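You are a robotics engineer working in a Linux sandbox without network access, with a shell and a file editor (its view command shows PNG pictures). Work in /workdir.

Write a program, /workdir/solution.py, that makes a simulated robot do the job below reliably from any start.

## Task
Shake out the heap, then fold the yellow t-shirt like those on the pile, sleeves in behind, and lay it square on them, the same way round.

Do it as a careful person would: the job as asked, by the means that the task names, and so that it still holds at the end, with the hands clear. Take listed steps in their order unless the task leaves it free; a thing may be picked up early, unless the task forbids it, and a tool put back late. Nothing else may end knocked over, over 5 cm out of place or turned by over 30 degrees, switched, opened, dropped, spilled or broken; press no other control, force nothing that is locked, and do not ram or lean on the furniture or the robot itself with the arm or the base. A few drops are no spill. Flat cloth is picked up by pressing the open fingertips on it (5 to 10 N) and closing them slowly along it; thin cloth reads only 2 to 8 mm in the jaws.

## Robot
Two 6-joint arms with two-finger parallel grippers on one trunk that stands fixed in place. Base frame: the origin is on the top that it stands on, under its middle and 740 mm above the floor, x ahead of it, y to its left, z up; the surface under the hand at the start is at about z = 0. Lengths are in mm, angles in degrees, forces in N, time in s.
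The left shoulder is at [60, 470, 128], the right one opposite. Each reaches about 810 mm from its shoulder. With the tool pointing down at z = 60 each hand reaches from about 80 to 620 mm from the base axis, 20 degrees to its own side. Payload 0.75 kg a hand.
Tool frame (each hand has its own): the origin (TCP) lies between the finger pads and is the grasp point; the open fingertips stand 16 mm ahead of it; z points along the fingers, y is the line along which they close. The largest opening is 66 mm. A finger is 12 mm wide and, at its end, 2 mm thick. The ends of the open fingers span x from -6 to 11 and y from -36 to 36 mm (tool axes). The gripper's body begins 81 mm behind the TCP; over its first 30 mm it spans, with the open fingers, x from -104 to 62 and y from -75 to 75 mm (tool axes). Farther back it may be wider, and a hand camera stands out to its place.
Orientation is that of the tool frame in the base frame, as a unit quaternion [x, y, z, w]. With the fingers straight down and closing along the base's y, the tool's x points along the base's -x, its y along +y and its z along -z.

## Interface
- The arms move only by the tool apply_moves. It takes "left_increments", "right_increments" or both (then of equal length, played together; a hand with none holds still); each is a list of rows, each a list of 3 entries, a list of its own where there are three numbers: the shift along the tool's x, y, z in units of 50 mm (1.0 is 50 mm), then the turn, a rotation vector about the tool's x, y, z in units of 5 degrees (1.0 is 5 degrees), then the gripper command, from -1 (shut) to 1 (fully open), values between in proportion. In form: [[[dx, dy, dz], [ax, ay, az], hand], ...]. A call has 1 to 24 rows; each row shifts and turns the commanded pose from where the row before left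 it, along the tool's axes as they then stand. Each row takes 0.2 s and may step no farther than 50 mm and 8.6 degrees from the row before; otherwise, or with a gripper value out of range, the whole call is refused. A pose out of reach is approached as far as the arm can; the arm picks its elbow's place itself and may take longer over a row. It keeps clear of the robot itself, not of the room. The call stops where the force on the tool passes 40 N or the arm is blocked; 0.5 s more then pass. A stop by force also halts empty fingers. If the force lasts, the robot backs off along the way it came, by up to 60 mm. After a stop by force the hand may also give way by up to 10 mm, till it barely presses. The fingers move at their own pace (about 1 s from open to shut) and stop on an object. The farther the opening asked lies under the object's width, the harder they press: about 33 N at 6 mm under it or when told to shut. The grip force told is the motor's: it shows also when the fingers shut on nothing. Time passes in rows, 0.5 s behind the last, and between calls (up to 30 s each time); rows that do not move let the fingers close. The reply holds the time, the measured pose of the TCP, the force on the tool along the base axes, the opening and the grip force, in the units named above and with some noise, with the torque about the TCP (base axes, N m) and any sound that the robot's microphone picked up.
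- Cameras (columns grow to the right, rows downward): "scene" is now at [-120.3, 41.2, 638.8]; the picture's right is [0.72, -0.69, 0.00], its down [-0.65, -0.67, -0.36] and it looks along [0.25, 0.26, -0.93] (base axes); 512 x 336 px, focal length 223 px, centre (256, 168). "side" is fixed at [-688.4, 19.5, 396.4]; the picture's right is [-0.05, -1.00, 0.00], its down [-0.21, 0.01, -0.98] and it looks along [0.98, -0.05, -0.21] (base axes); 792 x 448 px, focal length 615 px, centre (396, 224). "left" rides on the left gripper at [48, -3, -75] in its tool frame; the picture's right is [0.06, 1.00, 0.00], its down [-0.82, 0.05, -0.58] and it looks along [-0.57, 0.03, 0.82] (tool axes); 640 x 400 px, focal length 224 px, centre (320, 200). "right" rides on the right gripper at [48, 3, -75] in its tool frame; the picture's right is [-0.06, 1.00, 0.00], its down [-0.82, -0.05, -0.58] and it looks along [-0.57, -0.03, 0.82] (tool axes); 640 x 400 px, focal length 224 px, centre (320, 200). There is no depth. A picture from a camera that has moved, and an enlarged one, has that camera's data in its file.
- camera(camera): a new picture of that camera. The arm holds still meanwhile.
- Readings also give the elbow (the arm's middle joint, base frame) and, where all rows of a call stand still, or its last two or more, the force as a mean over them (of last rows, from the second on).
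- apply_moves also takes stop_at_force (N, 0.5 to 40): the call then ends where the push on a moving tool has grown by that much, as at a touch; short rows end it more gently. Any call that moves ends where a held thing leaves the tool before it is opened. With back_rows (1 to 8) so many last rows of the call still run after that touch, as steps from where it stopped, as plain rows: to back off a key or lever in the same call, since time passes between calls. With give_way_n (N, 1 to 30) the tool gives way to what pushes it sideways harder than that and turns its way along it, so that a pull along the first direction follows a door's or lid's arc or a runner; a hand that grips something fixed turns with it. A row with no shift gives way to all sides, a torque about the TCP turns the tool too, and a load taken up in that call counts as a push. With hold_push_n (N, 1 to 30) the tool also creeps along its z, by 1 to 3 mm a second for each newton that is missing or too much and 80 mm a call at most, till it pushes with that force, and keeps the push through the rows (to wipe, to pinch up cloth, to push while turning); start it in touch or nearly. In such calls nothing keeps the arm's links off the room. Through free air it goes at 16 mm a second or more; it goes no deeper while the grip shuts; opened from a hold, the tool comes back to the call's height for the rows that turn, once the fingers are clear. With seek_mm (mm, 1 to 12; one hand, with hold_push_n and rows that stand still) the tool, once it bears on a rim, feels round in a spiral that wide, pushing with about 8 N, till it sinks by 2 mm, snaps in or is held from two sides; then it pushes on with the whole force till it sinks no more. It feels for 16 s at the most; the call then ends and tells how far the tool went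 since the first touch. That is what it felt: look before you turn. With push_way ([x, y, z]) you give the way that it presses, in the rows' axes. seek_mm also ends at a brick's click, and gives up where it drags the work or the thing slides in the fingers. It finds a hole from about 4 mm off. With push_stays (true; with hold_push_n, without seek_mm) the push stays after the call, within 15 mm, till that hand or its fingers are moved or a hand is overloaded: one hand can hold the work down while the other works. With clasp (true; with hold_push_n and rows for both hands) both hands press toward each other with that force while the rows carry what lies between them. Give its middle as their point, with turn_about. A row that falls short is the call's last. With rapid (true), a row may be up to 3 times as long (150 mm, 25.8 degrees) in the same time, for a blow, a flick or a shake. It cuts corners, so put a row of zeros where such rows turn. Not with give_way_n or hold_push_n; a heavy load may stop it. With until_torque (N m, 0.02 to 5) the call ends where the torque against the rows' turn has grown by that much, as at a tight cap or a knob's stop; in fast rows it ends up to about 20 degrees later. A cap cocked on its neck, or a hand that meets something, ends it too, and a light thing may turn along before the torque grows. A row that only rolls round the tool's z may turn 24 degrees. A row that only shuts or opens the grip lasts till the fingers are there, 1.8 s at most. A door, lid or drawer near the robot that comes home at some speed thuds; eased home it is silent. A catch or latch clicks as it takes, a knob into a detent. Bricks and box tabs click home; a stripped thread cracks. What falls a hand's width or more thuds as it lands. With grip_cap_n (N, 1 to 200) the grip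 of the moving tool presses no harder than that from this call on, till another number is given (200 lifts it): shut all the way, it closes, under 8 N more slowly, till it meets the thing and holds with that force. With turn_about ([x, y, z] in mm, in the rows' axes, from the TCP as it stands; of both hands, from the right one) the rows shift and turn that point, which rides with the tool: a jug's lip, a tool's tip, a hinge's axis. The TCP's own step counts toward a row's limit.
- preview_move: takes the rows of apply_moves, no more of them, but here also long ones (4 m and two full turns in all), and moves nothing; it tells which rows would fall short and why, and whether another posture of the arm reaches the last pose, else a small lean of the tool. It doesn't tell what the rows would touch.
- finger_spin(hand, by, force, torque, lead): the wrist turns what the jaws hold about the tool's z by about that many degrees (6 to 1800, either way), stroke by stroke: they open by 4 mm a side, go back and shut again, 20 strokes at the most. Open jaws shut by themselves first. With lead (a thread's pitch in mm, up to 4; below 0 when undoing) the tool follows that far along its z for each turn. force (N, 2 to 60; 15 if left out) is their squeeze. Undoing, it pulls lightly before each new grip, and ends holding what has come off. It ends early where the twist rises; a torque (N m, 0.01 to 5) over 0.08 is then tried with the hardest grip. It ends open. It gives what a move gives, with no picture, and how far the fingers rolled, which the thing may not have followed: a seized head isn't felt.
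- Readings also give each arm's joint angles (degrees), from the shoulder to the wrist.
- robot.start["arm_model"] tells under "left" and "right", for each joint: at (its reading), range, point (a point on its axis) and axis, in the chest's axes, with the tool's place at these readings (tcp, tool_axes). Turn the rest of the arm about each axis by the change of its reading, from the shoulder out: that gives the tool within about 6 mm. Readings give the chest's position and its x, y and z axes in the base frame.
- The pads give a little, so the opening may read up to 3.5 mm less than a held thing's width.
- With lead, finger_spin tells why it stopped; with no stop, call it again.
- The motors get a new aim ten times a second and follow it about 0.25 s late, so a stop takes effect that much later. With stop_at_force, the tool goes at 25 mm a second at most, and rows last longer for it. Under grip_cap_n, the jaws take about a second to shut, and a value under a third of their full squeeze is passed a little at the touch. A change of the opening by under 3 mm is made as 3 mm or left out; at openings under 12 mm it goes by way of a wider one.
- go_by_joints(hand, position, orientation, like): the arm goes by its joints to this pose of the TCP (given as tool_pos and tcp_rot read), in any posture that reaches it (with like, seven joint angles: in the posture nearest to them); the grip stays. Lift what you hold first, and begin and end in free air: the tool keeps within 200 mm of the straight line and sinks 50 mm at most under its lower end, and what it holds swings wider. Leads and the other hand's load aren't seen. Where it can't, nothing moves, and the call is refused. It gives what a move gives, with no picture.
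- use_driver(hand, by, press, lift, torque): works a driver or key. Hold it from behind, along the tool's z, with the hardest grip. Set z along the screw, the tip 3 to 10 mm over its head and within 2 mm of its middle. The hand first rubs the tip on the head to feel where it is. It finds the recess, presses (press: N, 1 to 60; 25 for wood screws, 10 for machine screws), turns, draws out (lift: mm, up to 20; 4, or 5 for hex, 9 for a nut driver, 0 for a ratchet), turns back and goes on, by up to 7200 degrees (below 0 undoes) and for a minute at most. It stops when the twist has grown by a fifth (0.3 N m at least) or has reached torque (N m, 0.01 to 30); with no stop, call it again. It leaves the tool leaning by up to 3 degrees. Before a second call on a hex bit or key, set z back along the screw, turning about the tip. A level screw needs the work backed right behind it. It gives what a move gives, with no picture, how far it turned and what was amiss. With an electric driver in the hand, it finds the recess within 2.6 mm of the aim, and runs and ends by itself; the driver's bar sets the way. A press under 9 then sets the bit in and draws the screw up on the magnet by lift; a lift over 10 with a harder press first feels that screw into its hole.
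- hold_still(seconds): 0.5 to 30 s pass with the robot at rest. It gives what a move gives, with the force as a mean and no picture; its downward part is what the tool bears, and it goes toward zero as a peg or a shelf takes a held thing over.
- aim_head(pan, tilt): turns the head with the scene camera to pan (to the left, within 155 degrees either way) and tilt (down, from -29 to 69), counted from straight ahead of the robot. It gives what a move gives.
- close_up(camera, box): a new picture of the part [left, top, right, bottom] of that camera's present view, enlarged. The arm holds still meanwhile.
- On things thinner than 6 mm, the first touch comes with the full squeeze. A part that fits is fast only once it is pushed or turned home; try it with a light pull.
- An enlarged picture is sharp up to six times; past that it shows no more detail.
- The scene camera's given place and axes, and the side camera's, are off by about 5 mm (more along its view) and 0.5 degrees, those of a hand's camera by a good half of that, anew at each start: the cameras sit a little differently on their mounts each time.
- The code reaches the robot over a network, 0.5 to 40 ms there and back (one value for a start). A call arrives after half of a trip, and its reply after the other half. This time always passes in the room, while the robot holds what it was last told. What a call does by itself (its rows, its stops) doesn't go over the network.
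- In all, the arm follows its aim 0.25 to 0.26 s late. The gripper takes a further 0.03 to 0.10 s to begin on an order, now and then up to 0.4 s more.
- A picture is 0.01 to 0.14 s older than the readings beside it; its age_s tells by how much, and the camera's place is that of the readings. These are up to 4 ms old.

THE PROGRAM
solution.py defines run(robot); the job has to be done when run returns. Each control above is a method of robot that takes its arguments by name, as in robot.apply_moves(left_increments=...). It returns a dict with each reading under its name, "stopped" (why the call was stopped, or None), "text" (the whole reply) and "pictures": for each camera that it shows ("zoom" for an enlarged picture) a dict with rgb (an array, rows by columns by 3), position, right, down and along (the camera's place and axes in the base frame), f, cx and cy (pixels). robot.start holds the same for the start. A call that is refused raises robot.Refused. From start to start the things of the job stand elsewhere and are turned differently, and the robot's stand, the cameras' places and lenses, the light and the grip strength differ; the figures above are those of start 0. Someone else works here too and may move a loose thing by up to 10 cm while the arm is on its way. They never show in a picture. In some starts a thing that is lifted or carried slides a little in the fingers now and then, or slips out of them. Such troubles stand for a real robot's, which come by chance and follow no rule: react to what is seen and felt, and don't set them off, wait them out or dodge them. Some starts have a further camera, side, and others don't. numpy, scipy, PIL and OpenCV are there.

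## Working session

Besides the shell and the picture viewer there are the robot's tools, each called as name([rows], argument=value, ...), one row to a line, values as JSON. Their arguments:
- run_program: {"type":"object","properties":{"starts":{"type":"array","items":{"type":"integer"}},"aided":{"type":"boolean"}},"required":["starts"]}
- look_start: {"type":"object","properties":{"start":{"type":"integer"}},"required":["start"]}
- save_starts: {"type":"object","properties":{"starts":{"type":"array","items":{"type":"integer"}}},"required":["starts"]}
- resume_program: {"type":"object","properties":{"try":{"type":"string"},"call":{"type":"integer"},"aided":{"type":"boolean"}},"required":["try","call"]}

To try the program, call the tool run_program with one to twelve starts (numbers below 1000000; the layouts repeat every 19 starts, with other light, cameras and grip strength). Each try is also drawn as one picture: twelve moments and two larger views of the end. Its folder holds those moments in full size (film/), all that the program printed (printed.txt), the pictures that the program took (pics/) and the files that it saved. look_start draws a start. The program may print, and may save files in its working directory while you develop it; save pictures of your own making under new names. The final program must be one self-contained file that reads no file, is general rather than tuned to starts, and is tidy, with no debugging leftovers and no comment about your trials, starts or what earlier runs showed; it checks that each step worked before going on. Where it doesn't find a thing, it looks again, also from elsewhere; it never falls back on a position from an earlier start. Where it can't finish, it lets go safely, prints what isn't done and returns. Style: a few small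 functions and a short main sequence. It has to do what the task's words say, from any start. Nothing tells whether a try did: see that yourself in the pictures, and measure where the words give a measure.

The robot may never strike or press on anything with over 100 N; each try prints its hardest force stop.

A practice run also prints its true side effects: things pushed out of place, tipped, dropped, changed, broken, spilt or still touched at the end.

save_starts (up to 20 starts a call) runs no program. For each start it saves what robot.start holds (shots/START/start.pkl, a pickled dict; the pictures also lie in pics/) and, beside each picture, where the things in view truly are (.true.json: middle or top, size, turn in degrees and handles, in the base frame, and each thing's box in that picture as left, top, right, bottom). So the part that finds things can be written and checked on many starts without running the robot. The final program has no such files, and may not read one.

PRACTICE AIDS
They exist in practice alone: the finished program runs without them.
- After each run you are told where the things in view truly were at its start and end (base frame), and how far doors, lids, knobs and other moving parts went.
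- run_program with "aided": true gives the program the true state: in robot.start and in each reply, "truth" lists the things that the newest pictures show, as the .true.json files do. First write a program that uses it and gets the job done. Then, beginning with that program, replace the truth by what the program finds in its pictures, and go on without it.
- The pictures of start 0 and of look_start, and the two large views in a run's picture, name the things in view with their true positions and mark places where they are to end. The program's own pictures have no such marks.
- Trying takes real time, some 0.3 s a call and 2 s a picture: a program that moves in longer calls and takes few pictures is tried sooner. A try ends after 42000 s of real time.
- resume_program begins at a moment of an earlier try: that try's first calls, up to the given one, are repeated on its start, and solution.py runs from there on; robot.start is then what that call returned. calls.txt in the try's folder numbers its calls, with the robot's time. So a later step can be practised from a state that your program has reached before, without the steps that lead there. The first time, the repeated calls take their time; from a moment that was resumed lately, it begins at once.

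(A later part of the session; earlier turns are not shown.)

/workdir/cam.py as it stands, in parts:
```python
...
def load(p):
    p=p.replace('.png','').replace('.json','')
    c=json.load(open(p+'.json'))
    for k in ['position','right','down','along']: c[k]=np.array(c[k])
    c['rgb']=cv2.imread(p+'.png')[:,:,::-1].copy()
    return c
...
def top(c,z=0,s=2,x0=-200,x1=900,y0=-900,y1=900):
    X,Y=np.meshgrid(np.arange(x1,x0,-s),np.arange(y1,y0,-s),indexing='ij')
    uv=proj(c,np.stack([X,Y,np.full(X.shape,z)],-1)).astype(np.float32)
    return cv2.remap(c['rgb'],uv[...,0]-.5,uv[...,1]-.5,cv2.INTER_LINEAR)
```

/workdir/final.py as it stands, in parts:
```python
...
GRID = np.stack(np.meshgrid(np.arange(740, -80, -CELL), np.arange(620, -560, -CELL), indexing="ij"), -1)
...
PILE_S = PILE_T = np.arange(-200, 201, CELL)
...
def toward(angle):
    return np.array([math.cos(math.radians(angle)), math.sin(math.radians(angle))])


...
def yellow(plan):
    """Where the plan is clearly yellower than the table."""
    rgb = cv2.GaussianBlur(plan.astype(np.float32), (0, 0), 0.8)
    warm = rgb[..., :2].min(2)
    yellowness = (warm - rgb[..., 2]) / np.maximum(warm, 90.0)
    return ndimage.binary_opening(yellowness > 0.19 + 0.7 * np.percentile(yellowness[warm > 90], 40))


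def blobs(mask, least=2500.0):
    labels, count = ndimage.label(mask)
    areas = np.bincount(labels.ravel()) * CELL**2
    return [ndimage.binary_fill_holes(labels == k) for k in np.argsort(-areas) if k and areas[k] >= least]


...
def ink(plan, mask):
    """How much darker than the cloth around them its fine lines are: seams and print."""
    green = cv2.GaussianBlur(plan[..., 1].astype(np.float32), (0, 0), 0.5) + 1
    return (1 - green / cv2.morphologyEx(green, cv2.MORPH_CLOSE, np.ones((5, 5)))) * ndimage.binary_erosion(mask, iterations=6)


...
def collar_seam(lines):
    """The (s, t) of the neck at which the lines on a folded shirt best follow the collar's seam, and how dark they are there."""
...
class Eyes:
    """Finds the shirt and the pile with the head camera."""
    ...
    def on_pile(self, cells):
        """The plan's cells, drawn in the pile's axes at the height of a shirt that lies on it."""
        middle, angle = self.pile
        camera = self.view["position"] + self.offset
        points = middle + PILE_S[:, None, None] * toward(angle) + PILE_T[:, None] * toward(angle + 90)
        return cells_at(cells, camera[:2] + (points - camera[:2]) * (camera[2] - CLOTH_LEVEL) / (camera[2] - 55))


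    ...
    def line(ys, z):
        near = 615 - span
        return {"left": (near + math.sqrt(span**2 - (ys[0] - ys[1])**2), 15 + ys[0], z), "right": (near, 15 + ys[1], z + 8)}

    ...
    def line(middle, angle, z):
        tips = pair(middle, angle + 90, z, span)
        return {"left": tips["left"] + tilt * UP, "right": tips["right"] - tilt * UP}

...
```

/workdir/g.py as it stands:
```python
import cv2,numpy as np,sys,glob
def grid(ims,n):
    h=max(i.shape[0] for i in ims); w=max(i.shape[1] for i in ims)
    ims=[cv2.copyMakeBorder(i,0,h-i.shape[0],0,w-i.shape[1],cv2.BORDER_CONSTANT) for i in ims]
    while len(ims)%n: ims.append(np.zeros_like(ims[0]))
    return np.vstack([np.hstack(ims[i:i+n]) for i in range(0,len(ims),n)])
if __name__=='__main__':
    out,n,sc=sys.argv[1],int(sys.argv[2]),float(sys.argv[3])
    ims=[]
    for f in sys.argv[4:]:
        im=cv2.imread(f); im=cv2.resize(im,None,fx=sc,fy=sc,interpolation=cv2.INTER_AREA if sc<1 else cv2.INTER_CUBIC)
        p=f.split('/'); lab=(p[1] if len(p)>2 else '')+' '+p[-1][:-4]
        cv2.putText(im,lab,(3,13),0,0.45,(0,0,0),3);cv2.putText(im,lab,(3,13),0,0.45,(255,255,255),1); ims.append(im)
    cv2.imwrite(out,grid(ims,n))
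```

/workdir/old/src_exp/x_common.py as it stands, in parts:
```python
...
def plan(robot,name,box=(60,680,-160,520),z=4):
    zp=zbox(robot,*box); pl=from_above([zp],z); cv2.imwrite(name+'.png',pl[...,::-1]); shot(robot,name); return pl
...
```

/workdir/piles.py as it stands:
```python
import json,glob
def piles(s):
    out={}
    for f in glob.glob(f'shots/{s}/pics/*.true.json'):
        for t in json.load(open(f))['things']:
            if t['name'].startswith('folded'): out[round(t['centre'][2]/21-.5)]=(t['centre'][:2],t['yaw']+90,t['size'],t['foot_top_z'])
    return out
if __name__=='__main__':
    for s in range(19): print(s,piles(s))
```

View /workdir/v/a.png

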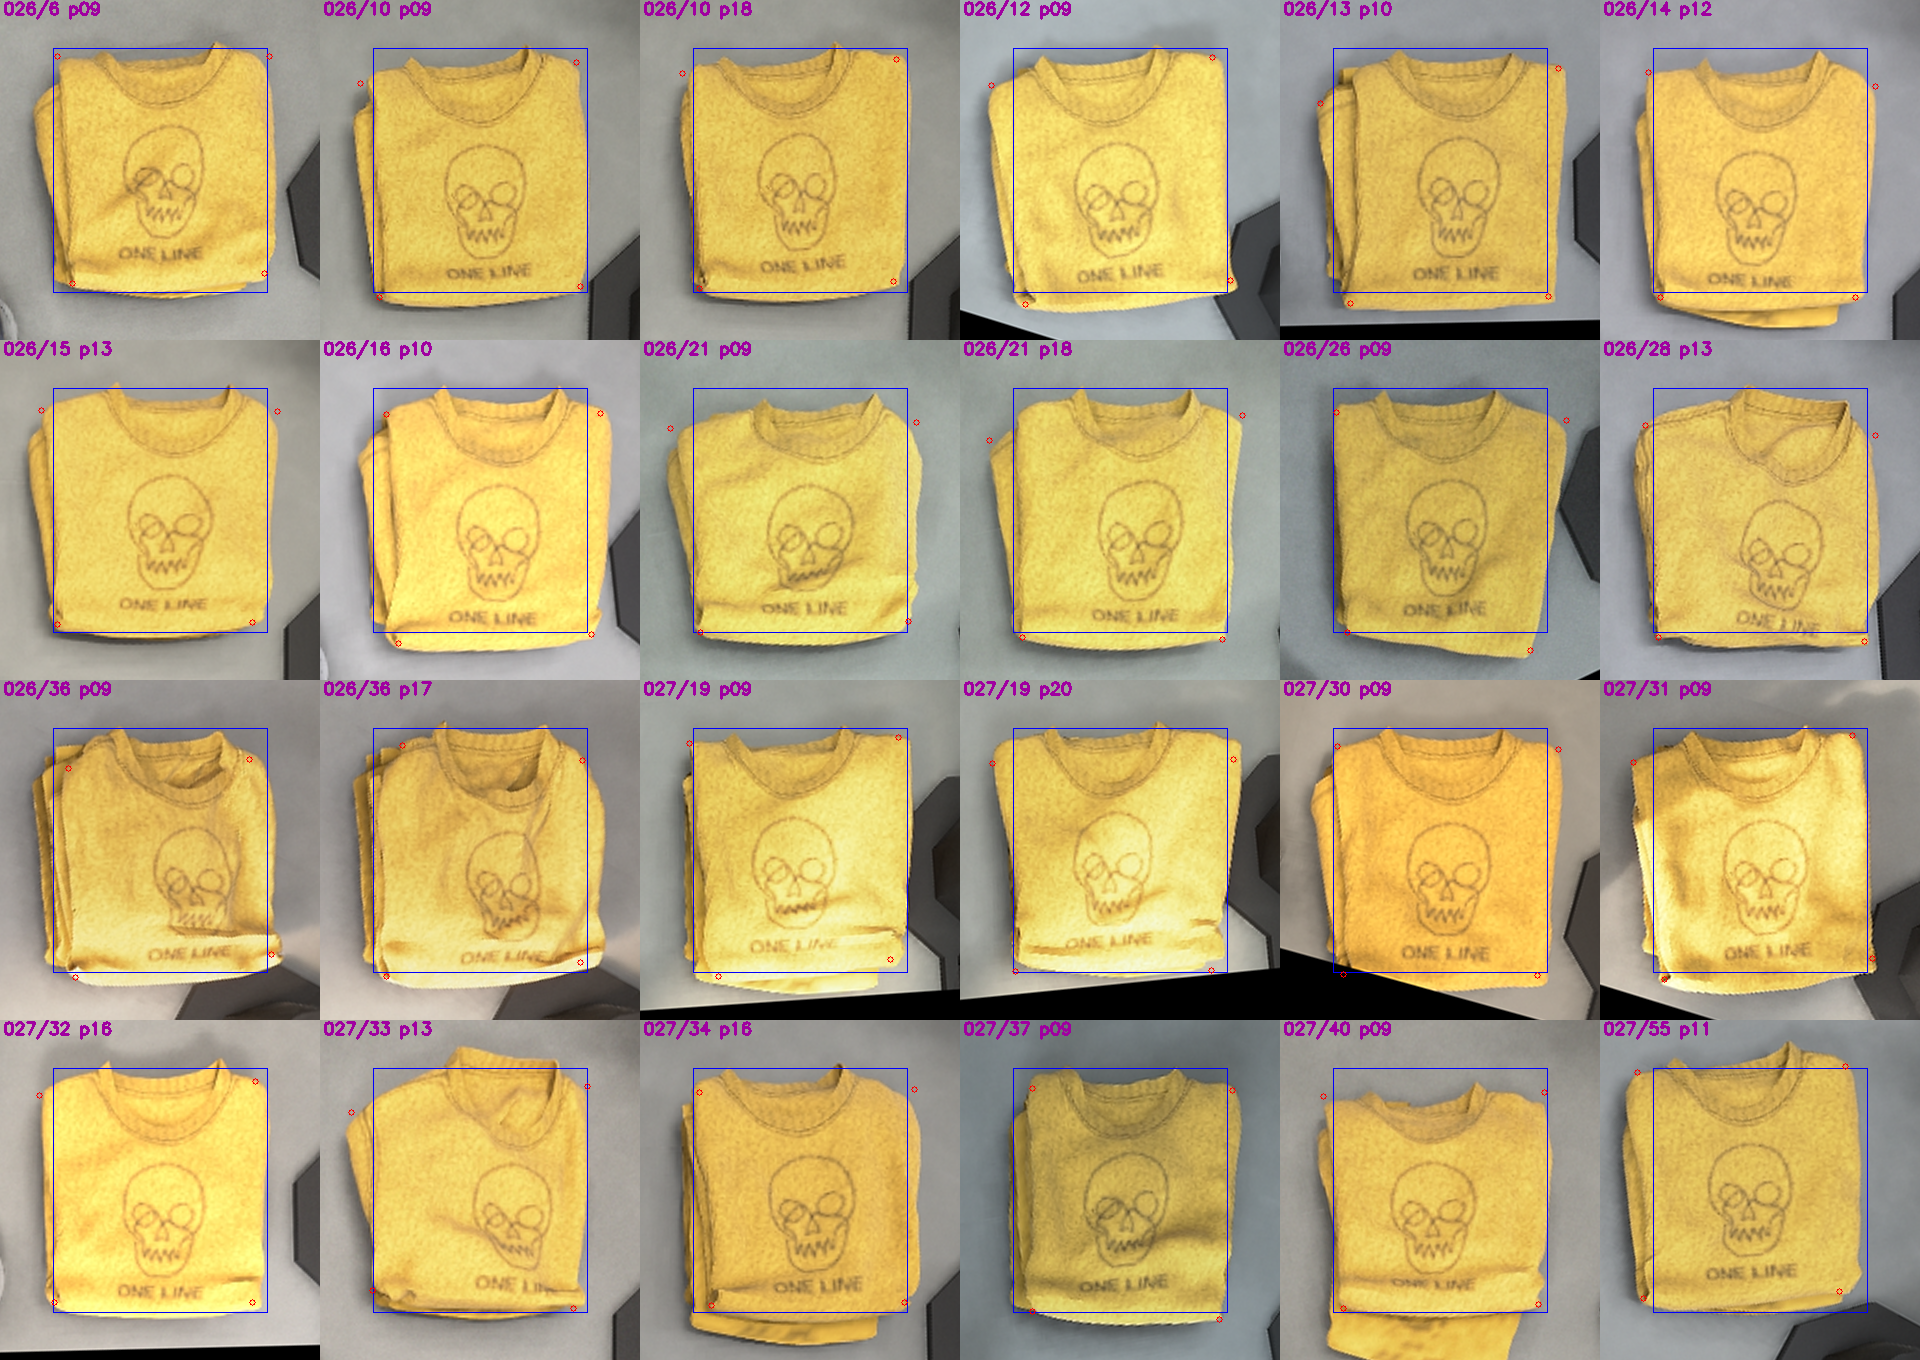

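```bash
cd /workdir; ls runs/049_start209/pics | head -30; cat cam.py | head -20; python3 - <<'E'
from piles import piles
for s in range(19): print(s,piles(s).get(1), end=' | ')
E
```

```text
000_left.json
000_left.png
000_right.json
000_right.png
000_scene.json
000_scene.png
000_side.json
000_side.png
002_scene.json
002_scene.png
006_zoom.json
006_zoom.png
007_zoom.json
007_zoom.png
008_zoom.json
008_zoom.png
009_zoom.json
009_zoom.png
010_zoom.json
010_zoom.png
011_scene.json
011_scene.png
013_zoom.json
013_zoom.png
014_zoom.json
014_zoom.png
017_zoom.json
017_zoom.png
018_zoom.json
018_zoom.png
import json,numpy as np,cv2
def load(p):
    p=p.replace('.png','').replace('.json','')
    c=json.load(open(p+'.json'))
    for k in ['position','right','down','along']: c[k]=np.array(c[k])
    c['rgb']=cv2.imread(p+'.png')[:,:,::-1].copy()
    return c
def ray(c,u,v): return c['along']+c['right']*(u-c['cx'])/c['f']+c['down']*(v-c['cy'])/c['f']
def hit(c,u,v,ax=2,val=0):
    d=ray(c,u,v); return c['position']+d*(val-c['position'][ax])/d[ax]
def proj(c,P):
    d=np.asarray(P,float)-c['position']; z=d@c['along']
    return np.stack([c['cx']+c['f']*(d@c['right'])/z,c['cy']+c['f']*(d@c['down'])/z],-1)
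def top(c,z=0,s=2,x0=-200,x1=900,y0=-900,y1=900):
    X,Y=np.meshgrid(np.arange(x1,x0,-s),np.arange(y1,y0,-s),indexing='ij')
    uv=proj(c,np.stack([X,Y,np.full(X.shape,z)],-1)).astype(np.float32)
    return cv2.remap(c['rgb'],uv[...,0]-.5,uv[...,1]-.5,cv2.INTER_LINEAR)
0 ([76.0, -247.0], -5.0, [215.0, 244.0, 21.0], [21.0, 41.0]) | 1 ([97.0, -203.0], 17.0, [215.0, 244.0, 21.0], [21.0, 41.0]) | 2 ([236.0, -209.0], -13.0, [215.0, 244.0, 21.0], [21.0, 41.0]) | 3 ([105.0, -199.0], -11.0, [215.0, 244.0, 21.0], [21.0, 41.0]) | 4 ([161.0, -214.0], -14.0, [215.0, 244.0, 21.0], [21.0, 41.0]) | 5 ([178.0, -237.0], 7.0, [215.0, 244.0, 21.0], [21.0, 41.0]) | 6 ([124.0, -218.0], -11.0, [215.0, 244.0, 21.0], [21.0, 41.0]) | 7 ([134.0, -231.0], -26.0, [215.0, 244.0, 21.0], [21.0, 41.0]) | 8 ([179.0, -234.0], 11.0, [215.0, 244.0, 21.0], [21.0, 41.0]) | 9 ([183.0, -229.0], -5.0, [215.0, 244.0, 21.0], [21.0, 41.0]) | 10 ([191.0, -227.0], 1.0, [215.0, 244.0, 21.0], [21.0, 41.0]) | 11 None | 12 ([99.0, -213.0], 16.0, [215.0, 244.0, 21.0], [21.0, 41.0]) | 13 ([78.0, -207.0], -2.0, [215.0, 244.0, 21.0], [21.0, 41.0]) | 14 ([208.0, -207.0], 0.0, [215.0, 244.0, 21.0], [21.0, 41.0]) | 15 ([201.0, -215.0], -1.0, [215.0, 244.0, 21.0], [21.0, 41.0]) | 16 ([135.0, -215.0], -7.0, [215.0, 244.0, 21.0], [21.0, 41.0]) | 17 ([188.0, -246.0], 28.0, [215.0, 244.0, 21.0], [21.0, 41.0]) | 18 ([248.0, -218.0], -10.0, [215.0, 244.0, 21.0], [21.0, 41.0]) | 
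```

```bash
cd /workdir; python3 - <<'E'
from cam import *
from g import grid
import glob
ims=[]
for d in ['049_start201','049_start209','049_start210','049_start215','046_start174','046_start183','046_start184','049_start208']:
    c=load(f'runs/{d}/pics/010_zoom'); c0=load(f'runs/{d}/pics/002_scene'); 
    f=sorted(glob.glob(f'runs/{d}/pics/*_scene.png'))[2]; c0=load(f)
    im=np.ascontiguousarray(top(c0,0,1.5,-260,300,-480,120)[...,::-1])
    for x in (-80,-140): cv2.line(im,(0,int((300-x)/1.5)),(60,int((300-x)/1.5)),(0,0,255),1)
    cv2.putText(im,d,(3,14),0,.5,(160,0,160),2); ims.append(im)
cv2.imwrite('v/a.png',grid(ims,4))
E
```

```text
(no output)
```

View /workdir/v/a.png

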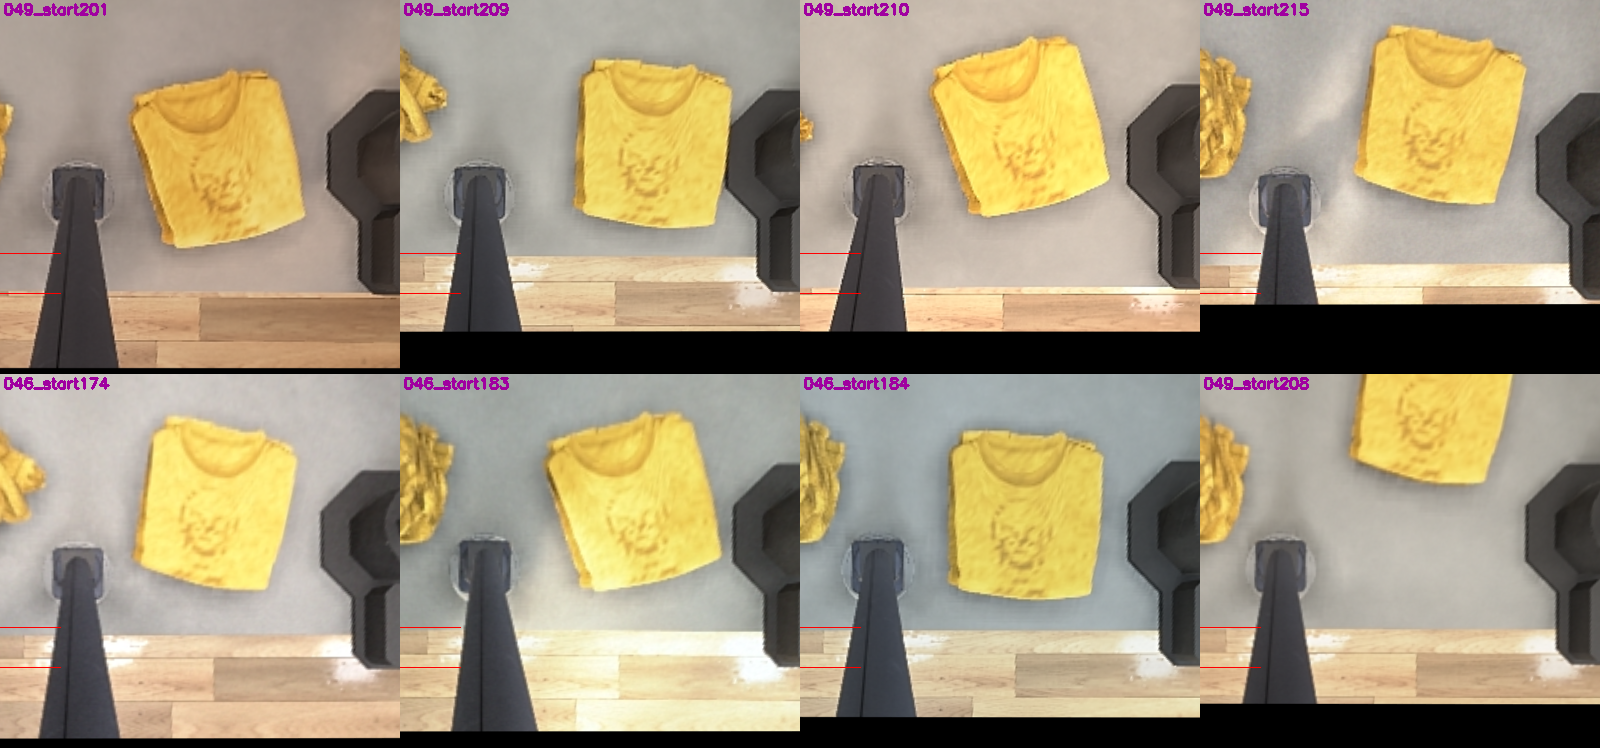

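```bash
cd /workdir; cat sh.py; cat nf.py; grep -E "LOOK|fit_draped|pinch \[" runs/049_start205/log.txt | cut -c1-170 | sed -n 1,48p; python3 sh.py 049 205 'p*' 0.5 8
```

```text
"""python3 sh.py run starts names scale ncols [crop]: plan pictures cropped to the work zone"""
import sys,cv2,numpy as np,os,glob
from g import grid
run,starts,names,sc,n=sys.argv[1],sys.argv[2].split(','),sys.argv[3].split(','),float(sys.argv[4]),int(sys.argv[5])
c=eval(sys.argv[6]) if len(sys.argv)>6 else (30,370,60,410)
if starts==['all']: starts=sorted([d.split('start')[-1] for d in glob.glob(f'runs/{run}_start*')],key=int)
ims=[]
for s in starts:
    for f in sorted(set(sum([glob.glob(f'runs/{run}_start{s}/{nm}.png') for nm in names],[]))):
        im=cv2.resize(cv2.imread(f)[c[0]:c[1],c[2]:c[3]],None,fx=sc,fy=sc,interpolation=cv2.INTER_AREA)
        cv2.putText(im,f'{s} {os.path.basename(f)[:9]}',(3,im.shape[0]-5),0,0.45,(160,0,160),1); ims.append(im)
cv2.imwrite('v/a.png',grid(ims,n)); print(len(ims))
"""failed fits: what the hands hold and what the nearest tip is"""
import sys,glob,pickle,os
from final import *
rows=[]
for r in sys.argv[1].split(','):
  for d in sorted(glob.glob(f'runs/{r}_start*')):
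    if not os.path.exists(d+'/data.pkl'): continue
    log=open(d+'/log.txt').read()
    for o in pickle.load(open(d+'/data.pkl','rb')):
        if 'next_hold' not in o['name']: continue
        seg=log.split('LOOK '+o['name'])[1].split('LOOK')[0]
        m=re.search(r'fit_draped \[([0-9.]+)',seg)
        if not m or '= next_hold' in seg: continue
        t=[t for t in o['truth'] or [] if t['name']=='yellow t-shirt']
        if not t: continue
        O=np.array(t[0]['own_corners'])[:,:2]; N=np.array(t[0]['neck'][:2])
        pl=cv2.imread(f"{d}/{o['name']}.png")[...,::-1]; B=[b for b in blobs(yellow(pl)) if GRID[b][:,0].max()>520]
        if not B: continue
        P=GRID[B[0]]; tips={h:o['tips'][h][:2] for h in HANDS}
        sp=spot_at(P,P[np.argmax(np.linalg.norm(P-FAR_AHEAD,axis=1))])
        def what(p):
            dd=np.linalg.norm(np.vstack([O,N])-p,axis=1); k=np.argmin(dd); return ['H','H','c','c','n'][k]+f'{dd[k]:<3.0f}'
        near=np.linalg.norm(P-sp.place+15*sp.inward,axis=1)<40; ang=360*near.sum()*4/(math.pi*1600)
        print(r,d.split('start')[-1].rjust(3),o['name'][:3],m[1],'L',what(tips['left']),'R',what(tips['right']),'tip',what(sp.place),'dL %.0f dR %.0f span %.0f ang %.0f'%(*[np.linalg.norm(sp.place-tips[h]) for h in HANDS],np.linalg.norm(tips['left']-tips['right']),ang),'Rreach' if pinch_axes('right',sp) is not None else '-')
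   LOOK p01_calibrate [[[194 144 3] [109 127 20] [105 249 1.00] [175 71 1.00]] [29 196 3] 0.17 132]
   LOOK p02_pick_up [[[194 144 3] [109 127 20] [105 249 1.00] [175 71 1.00]] [29 196 3] 0.17 132]
   LOOK p03_take_by_ends [[[364 326 5] [473 331 21] [360 329 39] [409 247 1.00]] [404 257 27] 0.23 83]
  pinch [ {l:[(473,179) (0.06,1.00)]} 0.40] 
   LOOK p04_take_by_ends [[[224 134 17] [169 55 5] [274 148 22] [502 305 1.00]] [493 312 25] 0.42 45]
  pinch [ {r:[(179,66) (0.86,0.51)]} 0.40] 
   LOOK p05_next_hold [[[610 -16 33] [619 -126 7] [637 38 31] [624 311 1.00]] [644 307 17] 0.27 48]
  = fit_draped [0.43 [[(464,368) (-0.70,0.70) False] [(464,368) (-0.70,0.70) False] [(391,19) (-1.00,0.00) False] [(391,19) (-1.00,0.00) False]]]
  pinch [ {l:[(526,-29) (0.94,0.35)]} 0.40] 
   LOOK p06_take_by_ends [[[431 309 29] [409 350 14] [364 -1.00 5] [194 148 39]] [204 58 2] 0.43 53]
  pinch [ {r:[(201,76) (0.76,0.65)]} 0.40] 
   LOOK p07_next_hold [[[625 240 9] [681 239 25] [431 31 6] [471 61 10]] [619 -110 18] 0.31 54]
  = fit_draped [0.55 [[(465,368) (-0.70,0.70) False] [(465,368) (-0.70,0.70) False] [(392,19) (-1.00,0.01) False] [(392,19) (-1.00,0.01) False]]]
  pinch [ {l:[(441,34) (0.99,0.15)]} 0.40] 
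   LOOK p08_take_by_ends [[[223 81 2] [240 183 8] [525 400 39] [185 48 20]] [305 297 2] 0.41 46]
  pinch [ {r:[(192,56) (0.77,0.63)]} 0.40] 
   LOOK p09_next_hold [[[606 -86 2] [552 12 11] [619 385 23] [618 -117 15]] [531 134 10] 0.29 51]
  = fit_draped [0.40 [[(466,370) (-0.69,0.71) False] [(466,370) (-0.69,0.71) False] [(391,21) (-1.00,0.01) False] [(391,21) (-1.00,0.01) False]]]
  pinch [ {l:[(551,-81) (0.87,0.49)]} 0.40] 
   LOOK p10_take_by_ends [[[530 334 39] [461 311 1.00] [174 119 1.00] [336 72 7]] [244 70 13] 0.39 52]
  pinch [ {r:[(139,145) (1.00,0.06)]} 0.40] 
   LOOK p11_next_hold [[[616 334 1.00] [477 264 17] [612 -107 3] [317 192 8]] [486 -34 5] 0.54 36]
  = fit_draped [0.85 [[(373,178) (-0.99,0.01) False] [(623,423) (0.01,0.99) False] [(567,-122) (-0.72,-0.70) False] [(361,228) (-0.70,0.72) True]]]
  pinch [ {l:[(363,117) (0.88,0.47)]} 0.40] 
   LOOK p12_take_by_ends [[[357 223 2] [135 120 2] [252 80 14] [481 380 21]] [397 310 42] 0.36 76]
  pinch [ {r:[(144,133) (0.81,0.58)]} 0.40] 
   LOOK p13_next_hold [[[378 95 8] [615 -115 18] [342 87 5] [585 400 4]] [535 294 5] 0.48 41]
  = fit_draped [0.82 [[(363,71) (-0.99,-0.08) False] [(629,-157) (0.08,-0.99) False] [(536,383) (-0.76,0.65) True] [(362,68) (-0.77,-0.64) True]]]
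  pinch [ {l:[(351,83) (0.90,0.44)]} 0.40] 
   LOOK p14_take_by_ends [[[132 56 2] [219 186 22] [535 399 43] [218 81 1.00]] [383 265 2] 0.38 53]
  pinch [ {r:[(139,68) (0.57,0.82)]} 0.40] 
   LOOK p15_next_hold [[[615 -139 10] [569 19 38] [625 403 29] [317 20 10]] [419 282 2] 0.60 43]
  = fit_draped [0.94 [[(613,-165) (-0.09,-0.99) False] [(391,105) (-0.99,0.09) False] [(346,8) (-0.65,-0.76) True] [(615,382) (-0.64,0.77) False]]]
  pinch [ {r:[(329,20) (0.75,0.66)]}] 
   LOOK p16_next_hold [[[281 -50 6] [294 298 8] [627 385 27] [619 -119 7]] [538 149 6] 0.71 37]
  = fit_draped [0.97 [[(282,302) (-0.71,0.69) True] [(288,-48) (-0.69,-0.71) True] [(631,379) (-0.02,1.00) False] [(631,-113) (-0.05,-1.00) False]]]
  pinch [ {l:[(302,287) (0.69,-0.73)] r:[(291,-37) (0.70,0.71)]}] 
   LOOK p17_lay_face_up [[[100 -44 13] [96 303 4] [486 302 4] [454 -58 1.00]] [574 148 2] 0.93 30]
  pinch [ {l:[(496,-60) (-0.37,0.93)]} 0.40] 
   LOOK p18_take_by_ends [[[295 139 2] [134 40 10] [248 116 2] [531 385 1.00]] [411 286 5] 0.47 53]
  pinch [ {r:[(144,53) (0.79,0.62)]} 0.40] 
   LOOK p19_next_hold [[[407 83 2] [616 -140 15] [323 68 5] [624 393 1.00]] [449 330 2] 0.57 40]
  = fit_draped [0.95 [[(630,-151) (-0.04,-0.99) False] [(389,96) (-0.99,-0.00) False] [(340,58) (-0.73,-0.68) True] [(585,394) (-0.71,0.70) False]]]
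  pinch [ {r:[(334,67) (0.79,0.62)]}] 
   LOOK p20_next_hold [[[259 309 2] [283 -35 7] [627 -94 15] [620 345 1.00]] [558 190 8] 0.76 39]
  = fit_draped [0.92 [[(247,323) (-0.72,0.68) True] [(256,-27) (-0.68,-0.72) True] [(595,403) (-0.03,1.00) False] [(608,-89) (0.03,-1.00) False]]]
  pinch [ {l:[(269,304) (0.74,-0.67)] r:[(290,-17) (0.69,0.72)]}] 
   LOOK p21_lay_face_up [[[100 305 3] [101 -40 12] [433 -48 1.00] [449 316 3]] [575 148 2] 0.90 33]
35
```

View /workdir/v/a.png

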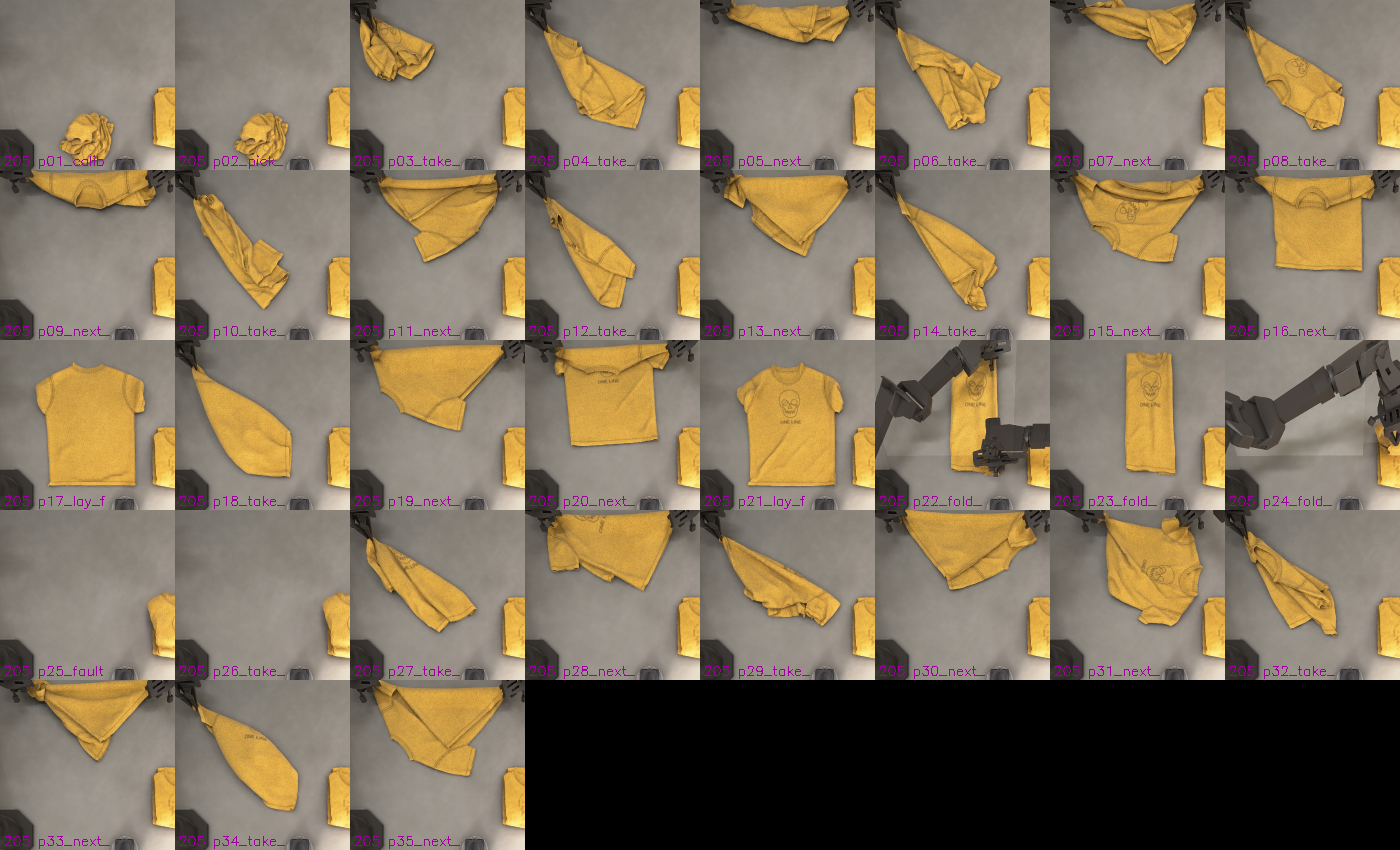

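```bash
cd /workdir; cat > st.py <<'E'
import sys,glob,re,collections
C=collections.defaultdict(lambda:[0,0,0])
for r in sys.argv[1].split(','):
  for d in glob.glob(f'runs/{r}_start*'):
    ev=[]
    for l in open(d+'/log.txt'):
        m=re.search(r'> (\w+) t=',l)
        if m and m[1] in('pick_up','take_back','take_by_ends','drape','lay_out','fold_sides_under'): ev.append([m[1],0])
        elif 'LOOK' in l and 'take_by_ends' in l and ev: ev[-1][1]+=1
    for i,(n,k) in enumerate(ev):
        if n!='take_by_ends' or i+2>=len(ev) or ev[i+1][0]!='drape': continue
        j=i+1
        while j<len(ev) and ev[j][0]=='drape': j+=1
        if j==len(ev): continue
        key=(ev[i-1][0] if i>1 else 'first',k); C[key][0]+=1; C[key][1]+=ev[j][0]=='lay_out'; C[key][2]+= ev[j][0]=='lay_out' and j+1<len(ev) and ev[j+1][0]=='fold_sides_under'
for k in sorted(C): print(k,'n, reached lay, good face up',C[k])
E
python3 st.py 036,038,039,040,046,049; echo; python3 st.py 049
```

```text
('drape', 1) n, reached lay, good face up [57, 31, 18]
('drape', 2) n, reached lay, good face up [6, 4, 4]
('first', 2) n, reached lay, good face up [67, 45, 43]
('first', 3) n, reached lay, good face up [4, 4, 0]
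('first', 4) n, reached lay, good face up [1, 0, 0]
('lay_out', 1) n, reached lay, good face up [25, 21, 16]
('pick_up', 1) n, reached lay, good face up [25, 8, 4]
('pick_up', 2) n, reached lay, good face up [2, 0, 0]
('take_back', 1) n, reached lay, good face up [15, 3, 3]
('take_back', 2) n, reached lay, good face up [5, 5, 0]

('drape', 1) n, reached lay, good face up [25, 12, 6]
('drape', 2) n, reached lay, good face up [1, 1, 1]
('first', 2) n, reached lay, good face up [11, 8, 8]
('first', 4) n, reached lay, good face up [1, 0, 0]
('lay_out', 1) n, reached lay, good face up [11, 11, 9]
('pick_up', 1) n, reached lay, good face up [2, 0, 0]
('take_back', 1) n, reached lay, good face up [15, 3, 3]
('take_back', 2) n, reached lay, good face up [5, 5, 0]
```

```bash
cd /workdir; cat > bs.py <<'E'
"""camera's per-side overhang against truth"""
import sys,glob,pickle
from final import *
import final
from piles import piles
np.set_printoptions(precision=0,suppress=True,linewidth=220)
rows=[]
for d in [d for r in sys.argv[1].split(',') for d in sorted(glob.glob(f'runs/{r}_start*'),key=lambda d:int(d.split('start')[-1]))]:
    s=int(d.split('start')[-1]); D=pickle.load(open(d+'/data.pkl','rb'))
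    for o in [o for o in D if 'fault' in o['name'] and o['truth']]:
        E=Eyes.__new__(Eyes); E.pile=o['pile']; E.offset=o['offset']; E.view={'position':o['cam']}
        pl=cv2.imread(f"{d}/{o['name']}.png")[...,::-1]; E.plan=np.zeros(GRID.shape[:2]+(3,),np.uint8); E.plan[:pl.shape[0]]=pl; E.cloth=yellow(E.plan)
        c=E.on_pile(blobs(E.cloth)[0])>0.5; S,T=PILE_S[c.any(1)],PILE_T[c.any(0)]
        cam=[-(S[0]+3)-127,S[-1]+3-127,-(T[0]-2)-107.5,T[-1]-2-107.5]; W=PILE_T[c[PILE_S>75].any(0)].max()-T[0]
        t=[t for t in o['truth'] if t['name']=='yellow t-shirt'][0]
        c0,a0=piles(s%19).get(1,([56,-199],15))[:2]; F0=np.array([toward(a0),toward(a0+90)]); rel=lambda q:F0@(np.array(q[:2])-c0)
        C=np.array([rel(q) for q in t['corners']]); n=rel(t['neck']); nk,cl=collar_seam(E.on_pile(ink(E.plan,E.cloth)))
        tr=[-C[:,0].min()-122,n[0]-122,-C[:,1].min()-107.5,C[:,1].max()-107.5]
        print(d[5:8],s,'cam near,far,R,L',np.array(cam),'W',W,'neck',nk,'%.3f'%cl,'| true',np.array(tr),'W %.0f'%np.ptp(C[:,1]),'neck',n,'| seen',rel(o['pile'][0]),'%.0f'%(o['pile'][1]-a0))
        rows.append(cam+[W,*nk]+tr+[np.ptp(C[:,1]),*n])
R=np.array(rows); print('cam',R[:,:7].mean(0),R[:,:7].std(0)); print('true',R[:,7:].mean(0),R[:,7:].std(0)); print('diff',(R[:,:7]-R[:,7:]).mean(0),(R[:,:7]-R[:,7:]).std(0))
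E
python3 bs.py 049,039; python3 - <<'E'
import pickle
D=pickle.load(open('/workdir/runs/049_start204/data.pkl','rb')); print(D[-1]['truth'])
E
```

```text
049 201 cam near,far,R,L [ 24. -18.   0.  18.] W 224.0 neck [100   2] 0.034 | true [ 22. -35.   2.  -5.] W 212 neck [87.  0.] | seen [-11.  -2.] -0
049 204 cam near,far,R,L [ 8. -2. 24.  4.] W 234.0 neck [112 -32] 0.047 | true [  9. -13.  36.  -6.] W 244 neck [109. -29.] | seen [-1. -4.] 1
049 204 cam near,far,R,L [10.  0.  6. 14.] W 222.0 neck [110 -12] 0.040 | true [ 5. -9.  6.  2.] W 223 neck [113.  -6.] | seen [-1. -5.] 1
049 205 cam near,far,R,L [ 0.  4. 10. 20.] W 246.0 neck [130   8] 0.036 | true [-4.  3.  1. 21.] W 238 neck [125.   9.] | seen [1. 2.] 1
049 206 cam near,far,R,L [ 8. -6.  4. 16.] W 224.0 neck [110   8] 0.042 | true [  7. -18.   0.   2.] W 218 neck [104.  12.] | seen [ 2. -4.] 2
049 206 cam near,far,R,L [12. -8.  6. 10.] W 226.0 neck [110  12] 0.037 | true [ 17. -29. -14.  20.] W 221 neck [93. 30.] | seen [-6.  9.] 3
049 207 cam near,far,R,L [-4. 18.  6. 24.] W 246.0 neck [128   6] 0.026 | true [-4. 23.  7. 23.] W 245 neck [145.  -0.] | seen [-3.  6.] -0
049 207 cam near,far,R,L [-4.  0.  8. 40.] W 264.0 neck [116 -12] 0.037 | true [-10.  -1.   0.  32.] W 247 neck [121.  -9.] | seen [-3.  6.] -0
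049 207 cam near,far,R,L [-4.  0. 24. 14.] W 252.0 neck [114 -14] 0.046 | true [-6. -2. 16. 13.] W 244 neck [120.   4.] | seen [-4. 15.] 3
049 208 cam near,far,R,L [4. 8. 4. 2.] W 222.0 neck [122  26] 0.040 | true [-11.  -7.   4.   6.] W 224 neck [115.  34.] | seen [-4.  1.] 0
049 208 cam near,far,R,L [ 4. 12.  0. 16.] W 230.0 neck [122  14] 0.030 | true [  0.  -4. -15.  14.] W 213 neck [118.  19.] | seen [-4.  1.] -0
049 209 cam near,far,R,L [-2.  4.  0. 16.] W 232.0 neck [122  30] 0.040 | true [-4. -6. -2. 17.] W 231 neck [116.  34.] | seen [0. 0.] 1
049 209 cam near,far,R,L [ 0.  8.  8. 18.] W 236.0 neck [120   4] 0.039 | true [ 3. -2.  3. 10.] W 228 neck [120.   7.] | seen [0. 1.] 1
049 210 cam near,far,R,L [12. -8. 16. 18.] W 240.0 neck [114 -14] 0.046 | true [ 14. -15.  10.  -2.] W 223 neck [107. -17.] | seen [-2.  1.] 1
049 210 cam near,far,R,L [ 16. -10.   6.  26.] W 234.0 neck [102  18] 0.037 | true [ 15. -24.  -5.  22.] W 233 neck [98. 18.] | seen [-2.  1.] 1
049 211 cam near,far,R,L [10. -6. 10. 16.] W 242.0 neck [116  14] 0.035 | true [  2. -14.  -3.  19.] W 231 neck [108.  15.] | seen [-3.  0.] 0
049 211 cam near,far,R,L [ 12. -14.  10.  16.] W 242.0 neck [118  12] 0.036 | true [  7. -20.  14.  21.] W 249 neck [102.  19.] | seen [-3.  0.] 0
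049 211 cam near,far,R,L [ 6. -2.  4. 16.] W 224.0 neck [114  18] 0.035 | true [  5. -15.  -1.   7.] W 221 neck [107.  24.] | seen [-3.  0.] 0
049 213 cam near,far,R,L [ 0.  6. 16.  6.] W 238.0 neck [116 -14] 0.041 | true [-1. -7. 11.  9.] W 236 neck [115. -11.] | seen [-2.  2.] -0
049 213 cam near,far,R,L [ 4. -4. 22.  4.] W 242.0 neck [108  -8] 0.045 | true [  5. -13.   8.   7.] W 231 neck [109.  -3.] | seen [-2.  2.] -0
049 213 cam near,far,R,L [ 6. -6. 28.  4.] W 248.0 neck [108   4] 0.052 | true [  0. -12.  25.   8.] W 249 neck [110.  10.] | seen [-2.  1.] -0
049 215 cam near,far,R,L [ 4.  2. 24.  6.] W 244.0 neck [128  12] 0.038 | true [ 0. -8. 15.  2.] W 233 neck [114.  14.] | seen [ -1. -10.] 1
049 215 cam near,far,R,L [ 6. -2. 28.  2.] W 246.0 neck [120  -4] 0.041 | true [  7. -19.  18.  -1.] W 232 neck [103.   6.] | seen [-7. -7.] 2
049 217 cam near,far,R,L [ 2. -6. 20. 10.] W 238.0 neck [114 -16] 0.041 | true [ -5. -10.  17.  -8.] W 225 neck [112. -13.] | seen [ 2. -4.] 1
039 129 cam near,far,R,L [ 2. 14. -4. 18.] W 214.0 neck [120  -2] 0.045 | true [ -3.   2. -11.   5.] W 209 neck [124.   6.] | seen [1. 2.] 1
039 132 cam near,far,R,L [ 4. 30. -8. 14.] W 222.0 neck [140  20] 0.022 | true [-10.  18. -17.  15.] W 213 neck [140.  29.] | seen [-7. -2.] -0
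039 133 cam near,far,R,L [ 0. 10.  8. 12.] W 232.0 neck [136  -6] 0.030 | true [ 12. -13.  -2.  11.] W 224 neck [109.  -4.] | seen [-10.  -3.] 2
039 135 cam near,far,R,L [ 4.  4. -2. 12.] W 226.0 neck [116   6] 0.034 | true [ 8. -8. -7. 10.] W 218 neck [114.  15.] | seen [-12.  -7.] 1
039 136 cam near,far,R,L [ 8. -4. 16.  2.] W 232.0 neck [120 -20] 0.042 | true [ 17. -26.   3. -16.] W 203 neck [ 96. -21.] | seen [-18.   0.] 1
039 137 cam near,far,R,L [10. -6.  6.  6.] W 222.0 neck [124  -2] 0.031 | true [ 18. -21.   3. -23.] W 195 neck [101.  -1.] | seen [-18.  -5.] -0
039 138 cam near,far,R,L [ 2. -2. 20. 10.] W 246.0 neck [132  28] 0.031 | true [-9. -3. 42.  8.] W 265 neck [119.  34.] | seen [-0.  1.] -0
039 139 cam near,far,R,L [ 2. -2. -6. 24.] W 212.0 neck [124   4] 0.035 | true [  3.  -5. -13.   0.] W 202 neck [117.   4.] | seen [ 1. -1.] 1
039 146 cam near,far,R,L [-2.  8. -6. 20.] W 228.0 neck [120  -8] 0.035 | true [ -7.   6. -15.  21.] W 221 neck [128.  -3.] | seen [ 2. -3.] 1
039 150 cam near,far,R,L [10. 14. 22.  4.] W 234.0 neck [114   2] 0.031 | true [-10.  27. -12.   8.] W 210 neck [149.  22.] | seen [ 6. 15.] -0
cam [  5.   1.  10.  14. 234. 118.   2.] [ 6. 10. 10.  8. 11.  9. 14.]
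true [  3.  -8.   4.   8. 227. 114.   7.] [ 9. 13. 14. 12. 15. 13. 16.]
diff [ 2.  9.  7.  6.  7.  4. -5.] [ 6.  8.  9.  9. 10. 12.  5.]
[{'name': 'yellow t-shirt', 'centre': [191.0, -203.0, 53.0], 'corners': [[81.0, -293.0, 61.0], [297.0, -321.0, 49.0], [298.0, -98.0, 57.0], [88.0, -112.0, 69.0]], 'top_z': 83.0, 'own_corners': [[297.0, -146.0, 46.0], [303.0, -258.0, 50.0], [260.0, -176.0, 50.0], [237.0, -238.0, 47.0]], 'lies_open': 0.29, 'neck': [321.0, -213.0, 48.0]}, {'name': 'folded yellow t-shirt', 'centre': [208.0, -207.0, 31.0], 'size': [215.0, 244.0, 21.0], 'yaw': -90.0, 'tilt': 0, 'foot_top_z': [21.0, 41.0]}, {'name': 'folded yellow t-shirt', 'centre': [217.0, -204.0, 10.0], 'size': [215.0, 244.0, 21.0], 'yaw': -92.0, 'tilt': 0, 'foot_top_z': [-2.0, 22.0]}]
```

```bash
cd /workdir; for r in 026 027 033 034 036 038 039 040; do f=$(ls runs/${r}_start*/solution.py | head -1); echo "== $r: $(grep -E '^STRIP_WIDTH' $f)"; sed -n '/^def fold_sides_under/,/^def /p' $f | grep -E 'sweep = |shoulder, hem|Spot|excess =|for ys' | cut -c1-170; done; grep -h -o 'w428:[0-9]*' runs/049_start*/log.txt | tr '\n' ' '
```

```text
== 026: STRIP_WIDTH = 199.0
    shoulder, hem = collar_of(shape, centre)[0] - 96, centre - 96
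    pinch(arms, {"left": Spot(shape.place(shape.ends(shoulder)[1] - 18, shoulder), -shape.along),
                 "right": Spot(shape.place(shape.ends(hem)[0] + 13, hem), shape.along)})
    span, sweep = arms.span() + 6, np.array([247.0, 197.0])
        excess = np.ptp(Outline(GRID[eyes.shirt()], 0.0).edges(428)) - STRIP_WIDTH
        sweep = sweep - np.clip(2 * excess, -45, 45)
== 027: STRIP_WIDTH = 194.0
    shoulder, hem = collar_of(shape, centre)[0] - 96, centre - 100
    pinch(arms, {"left": Spot(shape.place(shape.ends(shoulder)[1] - 18, shoulder), -shape.along),
                 "right": Spot(shape.place(shape.ends(hem)[0] + 13, hem), shape.along)})
    span, sweep = arms.span() + 6, np.array([247.0, 175.0])
        excess = np.ptp(Outline(GRID[eyes.shirt()], 0.0).edges(428)) - STRIP_WIDTH
        sweep = sweep - np.clip(2 * excess, (-45, -20), 45)
== 033: STRIP_WIDTH = 194.0
    shoulder, hem = collar_of(shape, centre)[0] - 96, centre - 100
    pinch(arms, {"left": Spot(shape.place(shape.ends(shoulder)[1] - 18, shoulder), -shape.along),
                 "right": Spot(shape.place(shape.ends(hem)[0] + 13, hem), shape.along)})
    span, sweep = arms.span() + 6, np.array([247.0, 175.0])
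        excess = np.ptp(Outline(GRID[eyes.shirt()], 0.0).edges(428)) - STRIP_WIDTH
        sweep = sweep - np.clip(2 * excess, (-45, -20), 45)
== 034: STRIP_WIDTH = 194.0
    shoulder, hem = collar_of(shape, centre)[0] - 96, centre - 100
    pinch(arms, {"left": Spot(shape.place(shape.ends(shoulder)[1] - 18, shoulder), -shape.along),
                 "right": Spot(shape.place(shape.ends(hem)[0] + 13, hem), shape.along)})
    span, sweep = arms.span() + 6, np.array([247.0, 175.0])
        excess = np.ptp(Outline(GRID[eyes.shirt()], 0.0).edges(428)) - STRIP_WIDTH
        sweep = sweep - np.clip(2 * excess, (-45, -20), 45)
== 036: STRIP_WIDTH = 192.0
    shoulder, hem = collar_of(shape, centre)[0] - 94, centre - 100
    pinch(arms, {"left": Spot(shape.place(shape.ends(shoulder)[1] - 18, shoulder), -shape.along),
                 "right": Spot(shape.place(shape.ends(hem)[0] + 13, hem), shape.along)})
    span, sweep = arms.span() + 6, np.array([247.0, 175.0])
        for ys, z in (((145, 125), 145), ((92, 86), 75), ((32, 30), 24), ((0, 0), 10)):
        excess = np.ptp(Outline(GRID[eyes.shirt()], 0.0).edges(428)) - STRIP_WIDTH
        sweep = sweep - np.clip(2 * excess, (-45, -20), 45)
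== 038: STRIP_WIDTH = 192.0
    shoulder, hem = collar_of(shape, centre)[0] - 94, centre - 100
    pinch(arms, {"left": Spot(shape.place(shape.ends(shoulder)[1] - 18, shoulder), -shape.along),
                 "right": Spot(shape.place(shape.ends(hem)[0] + 13, hem), shape.along)})
    span, sweep = arms.span() + 6, np.array([247.0, 175.0])
        for ys, z in (((145, 125), 145), ((92, 86), 75), ((32, 30), 24), ((0, 0), 10)):
        excess = np.ptp(Outline(GRID[eyes.shirt()], 0.0).edges(428)) - STRIP_WIDTH
        sweep = sweep - np.clip(2 * excess, (-45, -20), 45)
== 039: STRIP_WIDTH = 187.0
    shoulder, hem = collar_of(shape, centre)[0] - 90, centre - 100
    pinch(arms, {"left": Spot(shape.place(shape.ends(shoulder)[1] - 18, shoulder), -shape.along),
                 "right": Spot(shape.place(shape.ends(hem)[0] + 13, hem), shape.along)})
    span, sweep = arms.span() + 6, np.array([236.0, 168.0])
        for ys, z in (((145, 125), 145), ((92, 86), 75), ((32, 30), 24), ((0, 0), 10)):
        excess = np.ptp(Outline(GRID[eyes.shirt()], 0.0).edges(428)) - STRIP_WIDTH
        sweep = np.clip(sweep - 2 * excess, (196, 150), (285, 215))
== 040: STRIP_WIDTH = 187.0
    shoulder, hem = collar_of(shape, centre)[0] - 90, centre - 100
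    pinch(arms, {"left": Spot(shape.place(shape.ends(shoulder)[1] - 18, shoulder), -shape.along),
                 "right": Spot(shape.place(shape.ends(hem)[0] + 13, hem), shape.along)})
    span, sweep = arms.span() + 6, np.array([236.0, 173.0])
        for ys, z in (((145, 125), 145), ((92, 86), 75), ((32, 30), 24), ((0, 0), 10)):
        excess = np.ptp(Outline(GRID[eyes.shirt()], 0.0).edges(428)) - STRIP_WIDTH
        sweep = np.clip(sweep - 2 * excess, (196, 150), (285, 215))
w428:190 w428:192 w428:188 w428:184 w428:186 w428:184 w428:184 w428:186 w428:184 w428:188 w428:188 w428:188 w428:188 w428:186 w428:192 w428:192 w428:196 w428:188 w428:180 w428:180 w428:188 w428:188 w428:186 w428:190 w428:194 w428:182 w428:192 w428:194 
```

```bash
cd /workdir; cp -r src src_049; python3 - <<'E'
import pickle,glob,numpy as np
s=pickle.load(open(sorted(glob.glob('shots/*/start.pkl'))[0],'rb')); print([ (j['range']) for j in s['arm_model']['right']['joints']] if 'joints' in s['arm_model']['right'] else s['arm_model']['right'])
from cam import *
out=[]
for d in sorted(glob.glob('runs/0[34]*_start*')):
    f=sorted(glob.glob(d+'/pics/*_scene.png'))
    if len(f)<3 or not f[1].endswith('002_scene.png'): continue
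    c=load(f[1]); im=cv2.GaussianBlur(top(c,4,2,-140,400,-560,620).astype(np.float32),(0,0),.8)
    w=im[...,:2].min(2); y=(w-im[...,2])/np.maximum(w,90); thr=.19+.7*np.percentile(y[w>90],40)
    fl=y[-26:]; pile=y[:-30][y[:-30]>thr]
    out.append((np.percentile(fl,99.8)-thr,np.percentile(pile,25)-thr,np.median(pile)-thr,thr,d))
A=np.array([o[:4] for o in out]); print(len(A),'floor-thr max',np.sort(A[:,0])[-6:].round(2),'pile25-thr min',np.sort(A[:,1])[:6].round(2),np.sort(A[:,2])[:6].round(2),'thr',A[:,3].min(),A[:,3].max()); print((A[:,2]-A[:,0]).min(), np.sort(A[:,0]/A[:,2])[-8:].round(2), np.sort(A[:,1]/A[:,2])[:8].round(2))
E
```

```text
{'at': [0.05, -3.84, 0.0, 99.02, 0.11, 85.42, 0.11], 'range': [[-175.0, 175.0], [-104.0, 70.0], [0.0, 0.0], [2.0, 178.0], [-175.0, 175.0], [-105.0, 126.0], [-175.0, 175.0]], 'point': [[60.0, -470.0, -48.0], [60.0, -470.0, 0.0], [60.0, -470.0, 0.0], [99.3, -470.0, 303.4], [298.5, -469.8, 285.3], [398.1, -469.7, 276.3], [397.0, -469.5, 171.5]], 'axis': [[0.0, 0.0, 1.0], [-0.0008, 1.0, 0.0], [0.0, 0.0, 0.0], [-0.0008, 1.0, 0.0], [0.9959, 0.0008, -0.0903], [-0.0006, 1.0, 0.0019], [-0.0104, 0.0019, -0.9999]], 'slides': [False, False, False, False, False, False, False], 'tcp': [396.1, -469.3, 76.5], 'tool_axes': [[-1.0, 0.002, 0.0096], [0.002, 1.0, 0.0019], [-0.0096, 0.0019, -1.0]]}
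36 floor-thr max [0.05 0.05 0.05 0.05 0.06 0.08] pile25-thr min [0.17 0.25 0.25 0.26 0.27 0.27] [0.26 0.27 0.29 0.29 0.3  0.3 ] thr 0.10972344 0.26237637
0.2107201 [0.12 0.13 0.14 0.15 0.16 0.16 0.19 0.21] [0.66 0.81 0.85 0.85 0.86 0.87 0.87 0.87]
```

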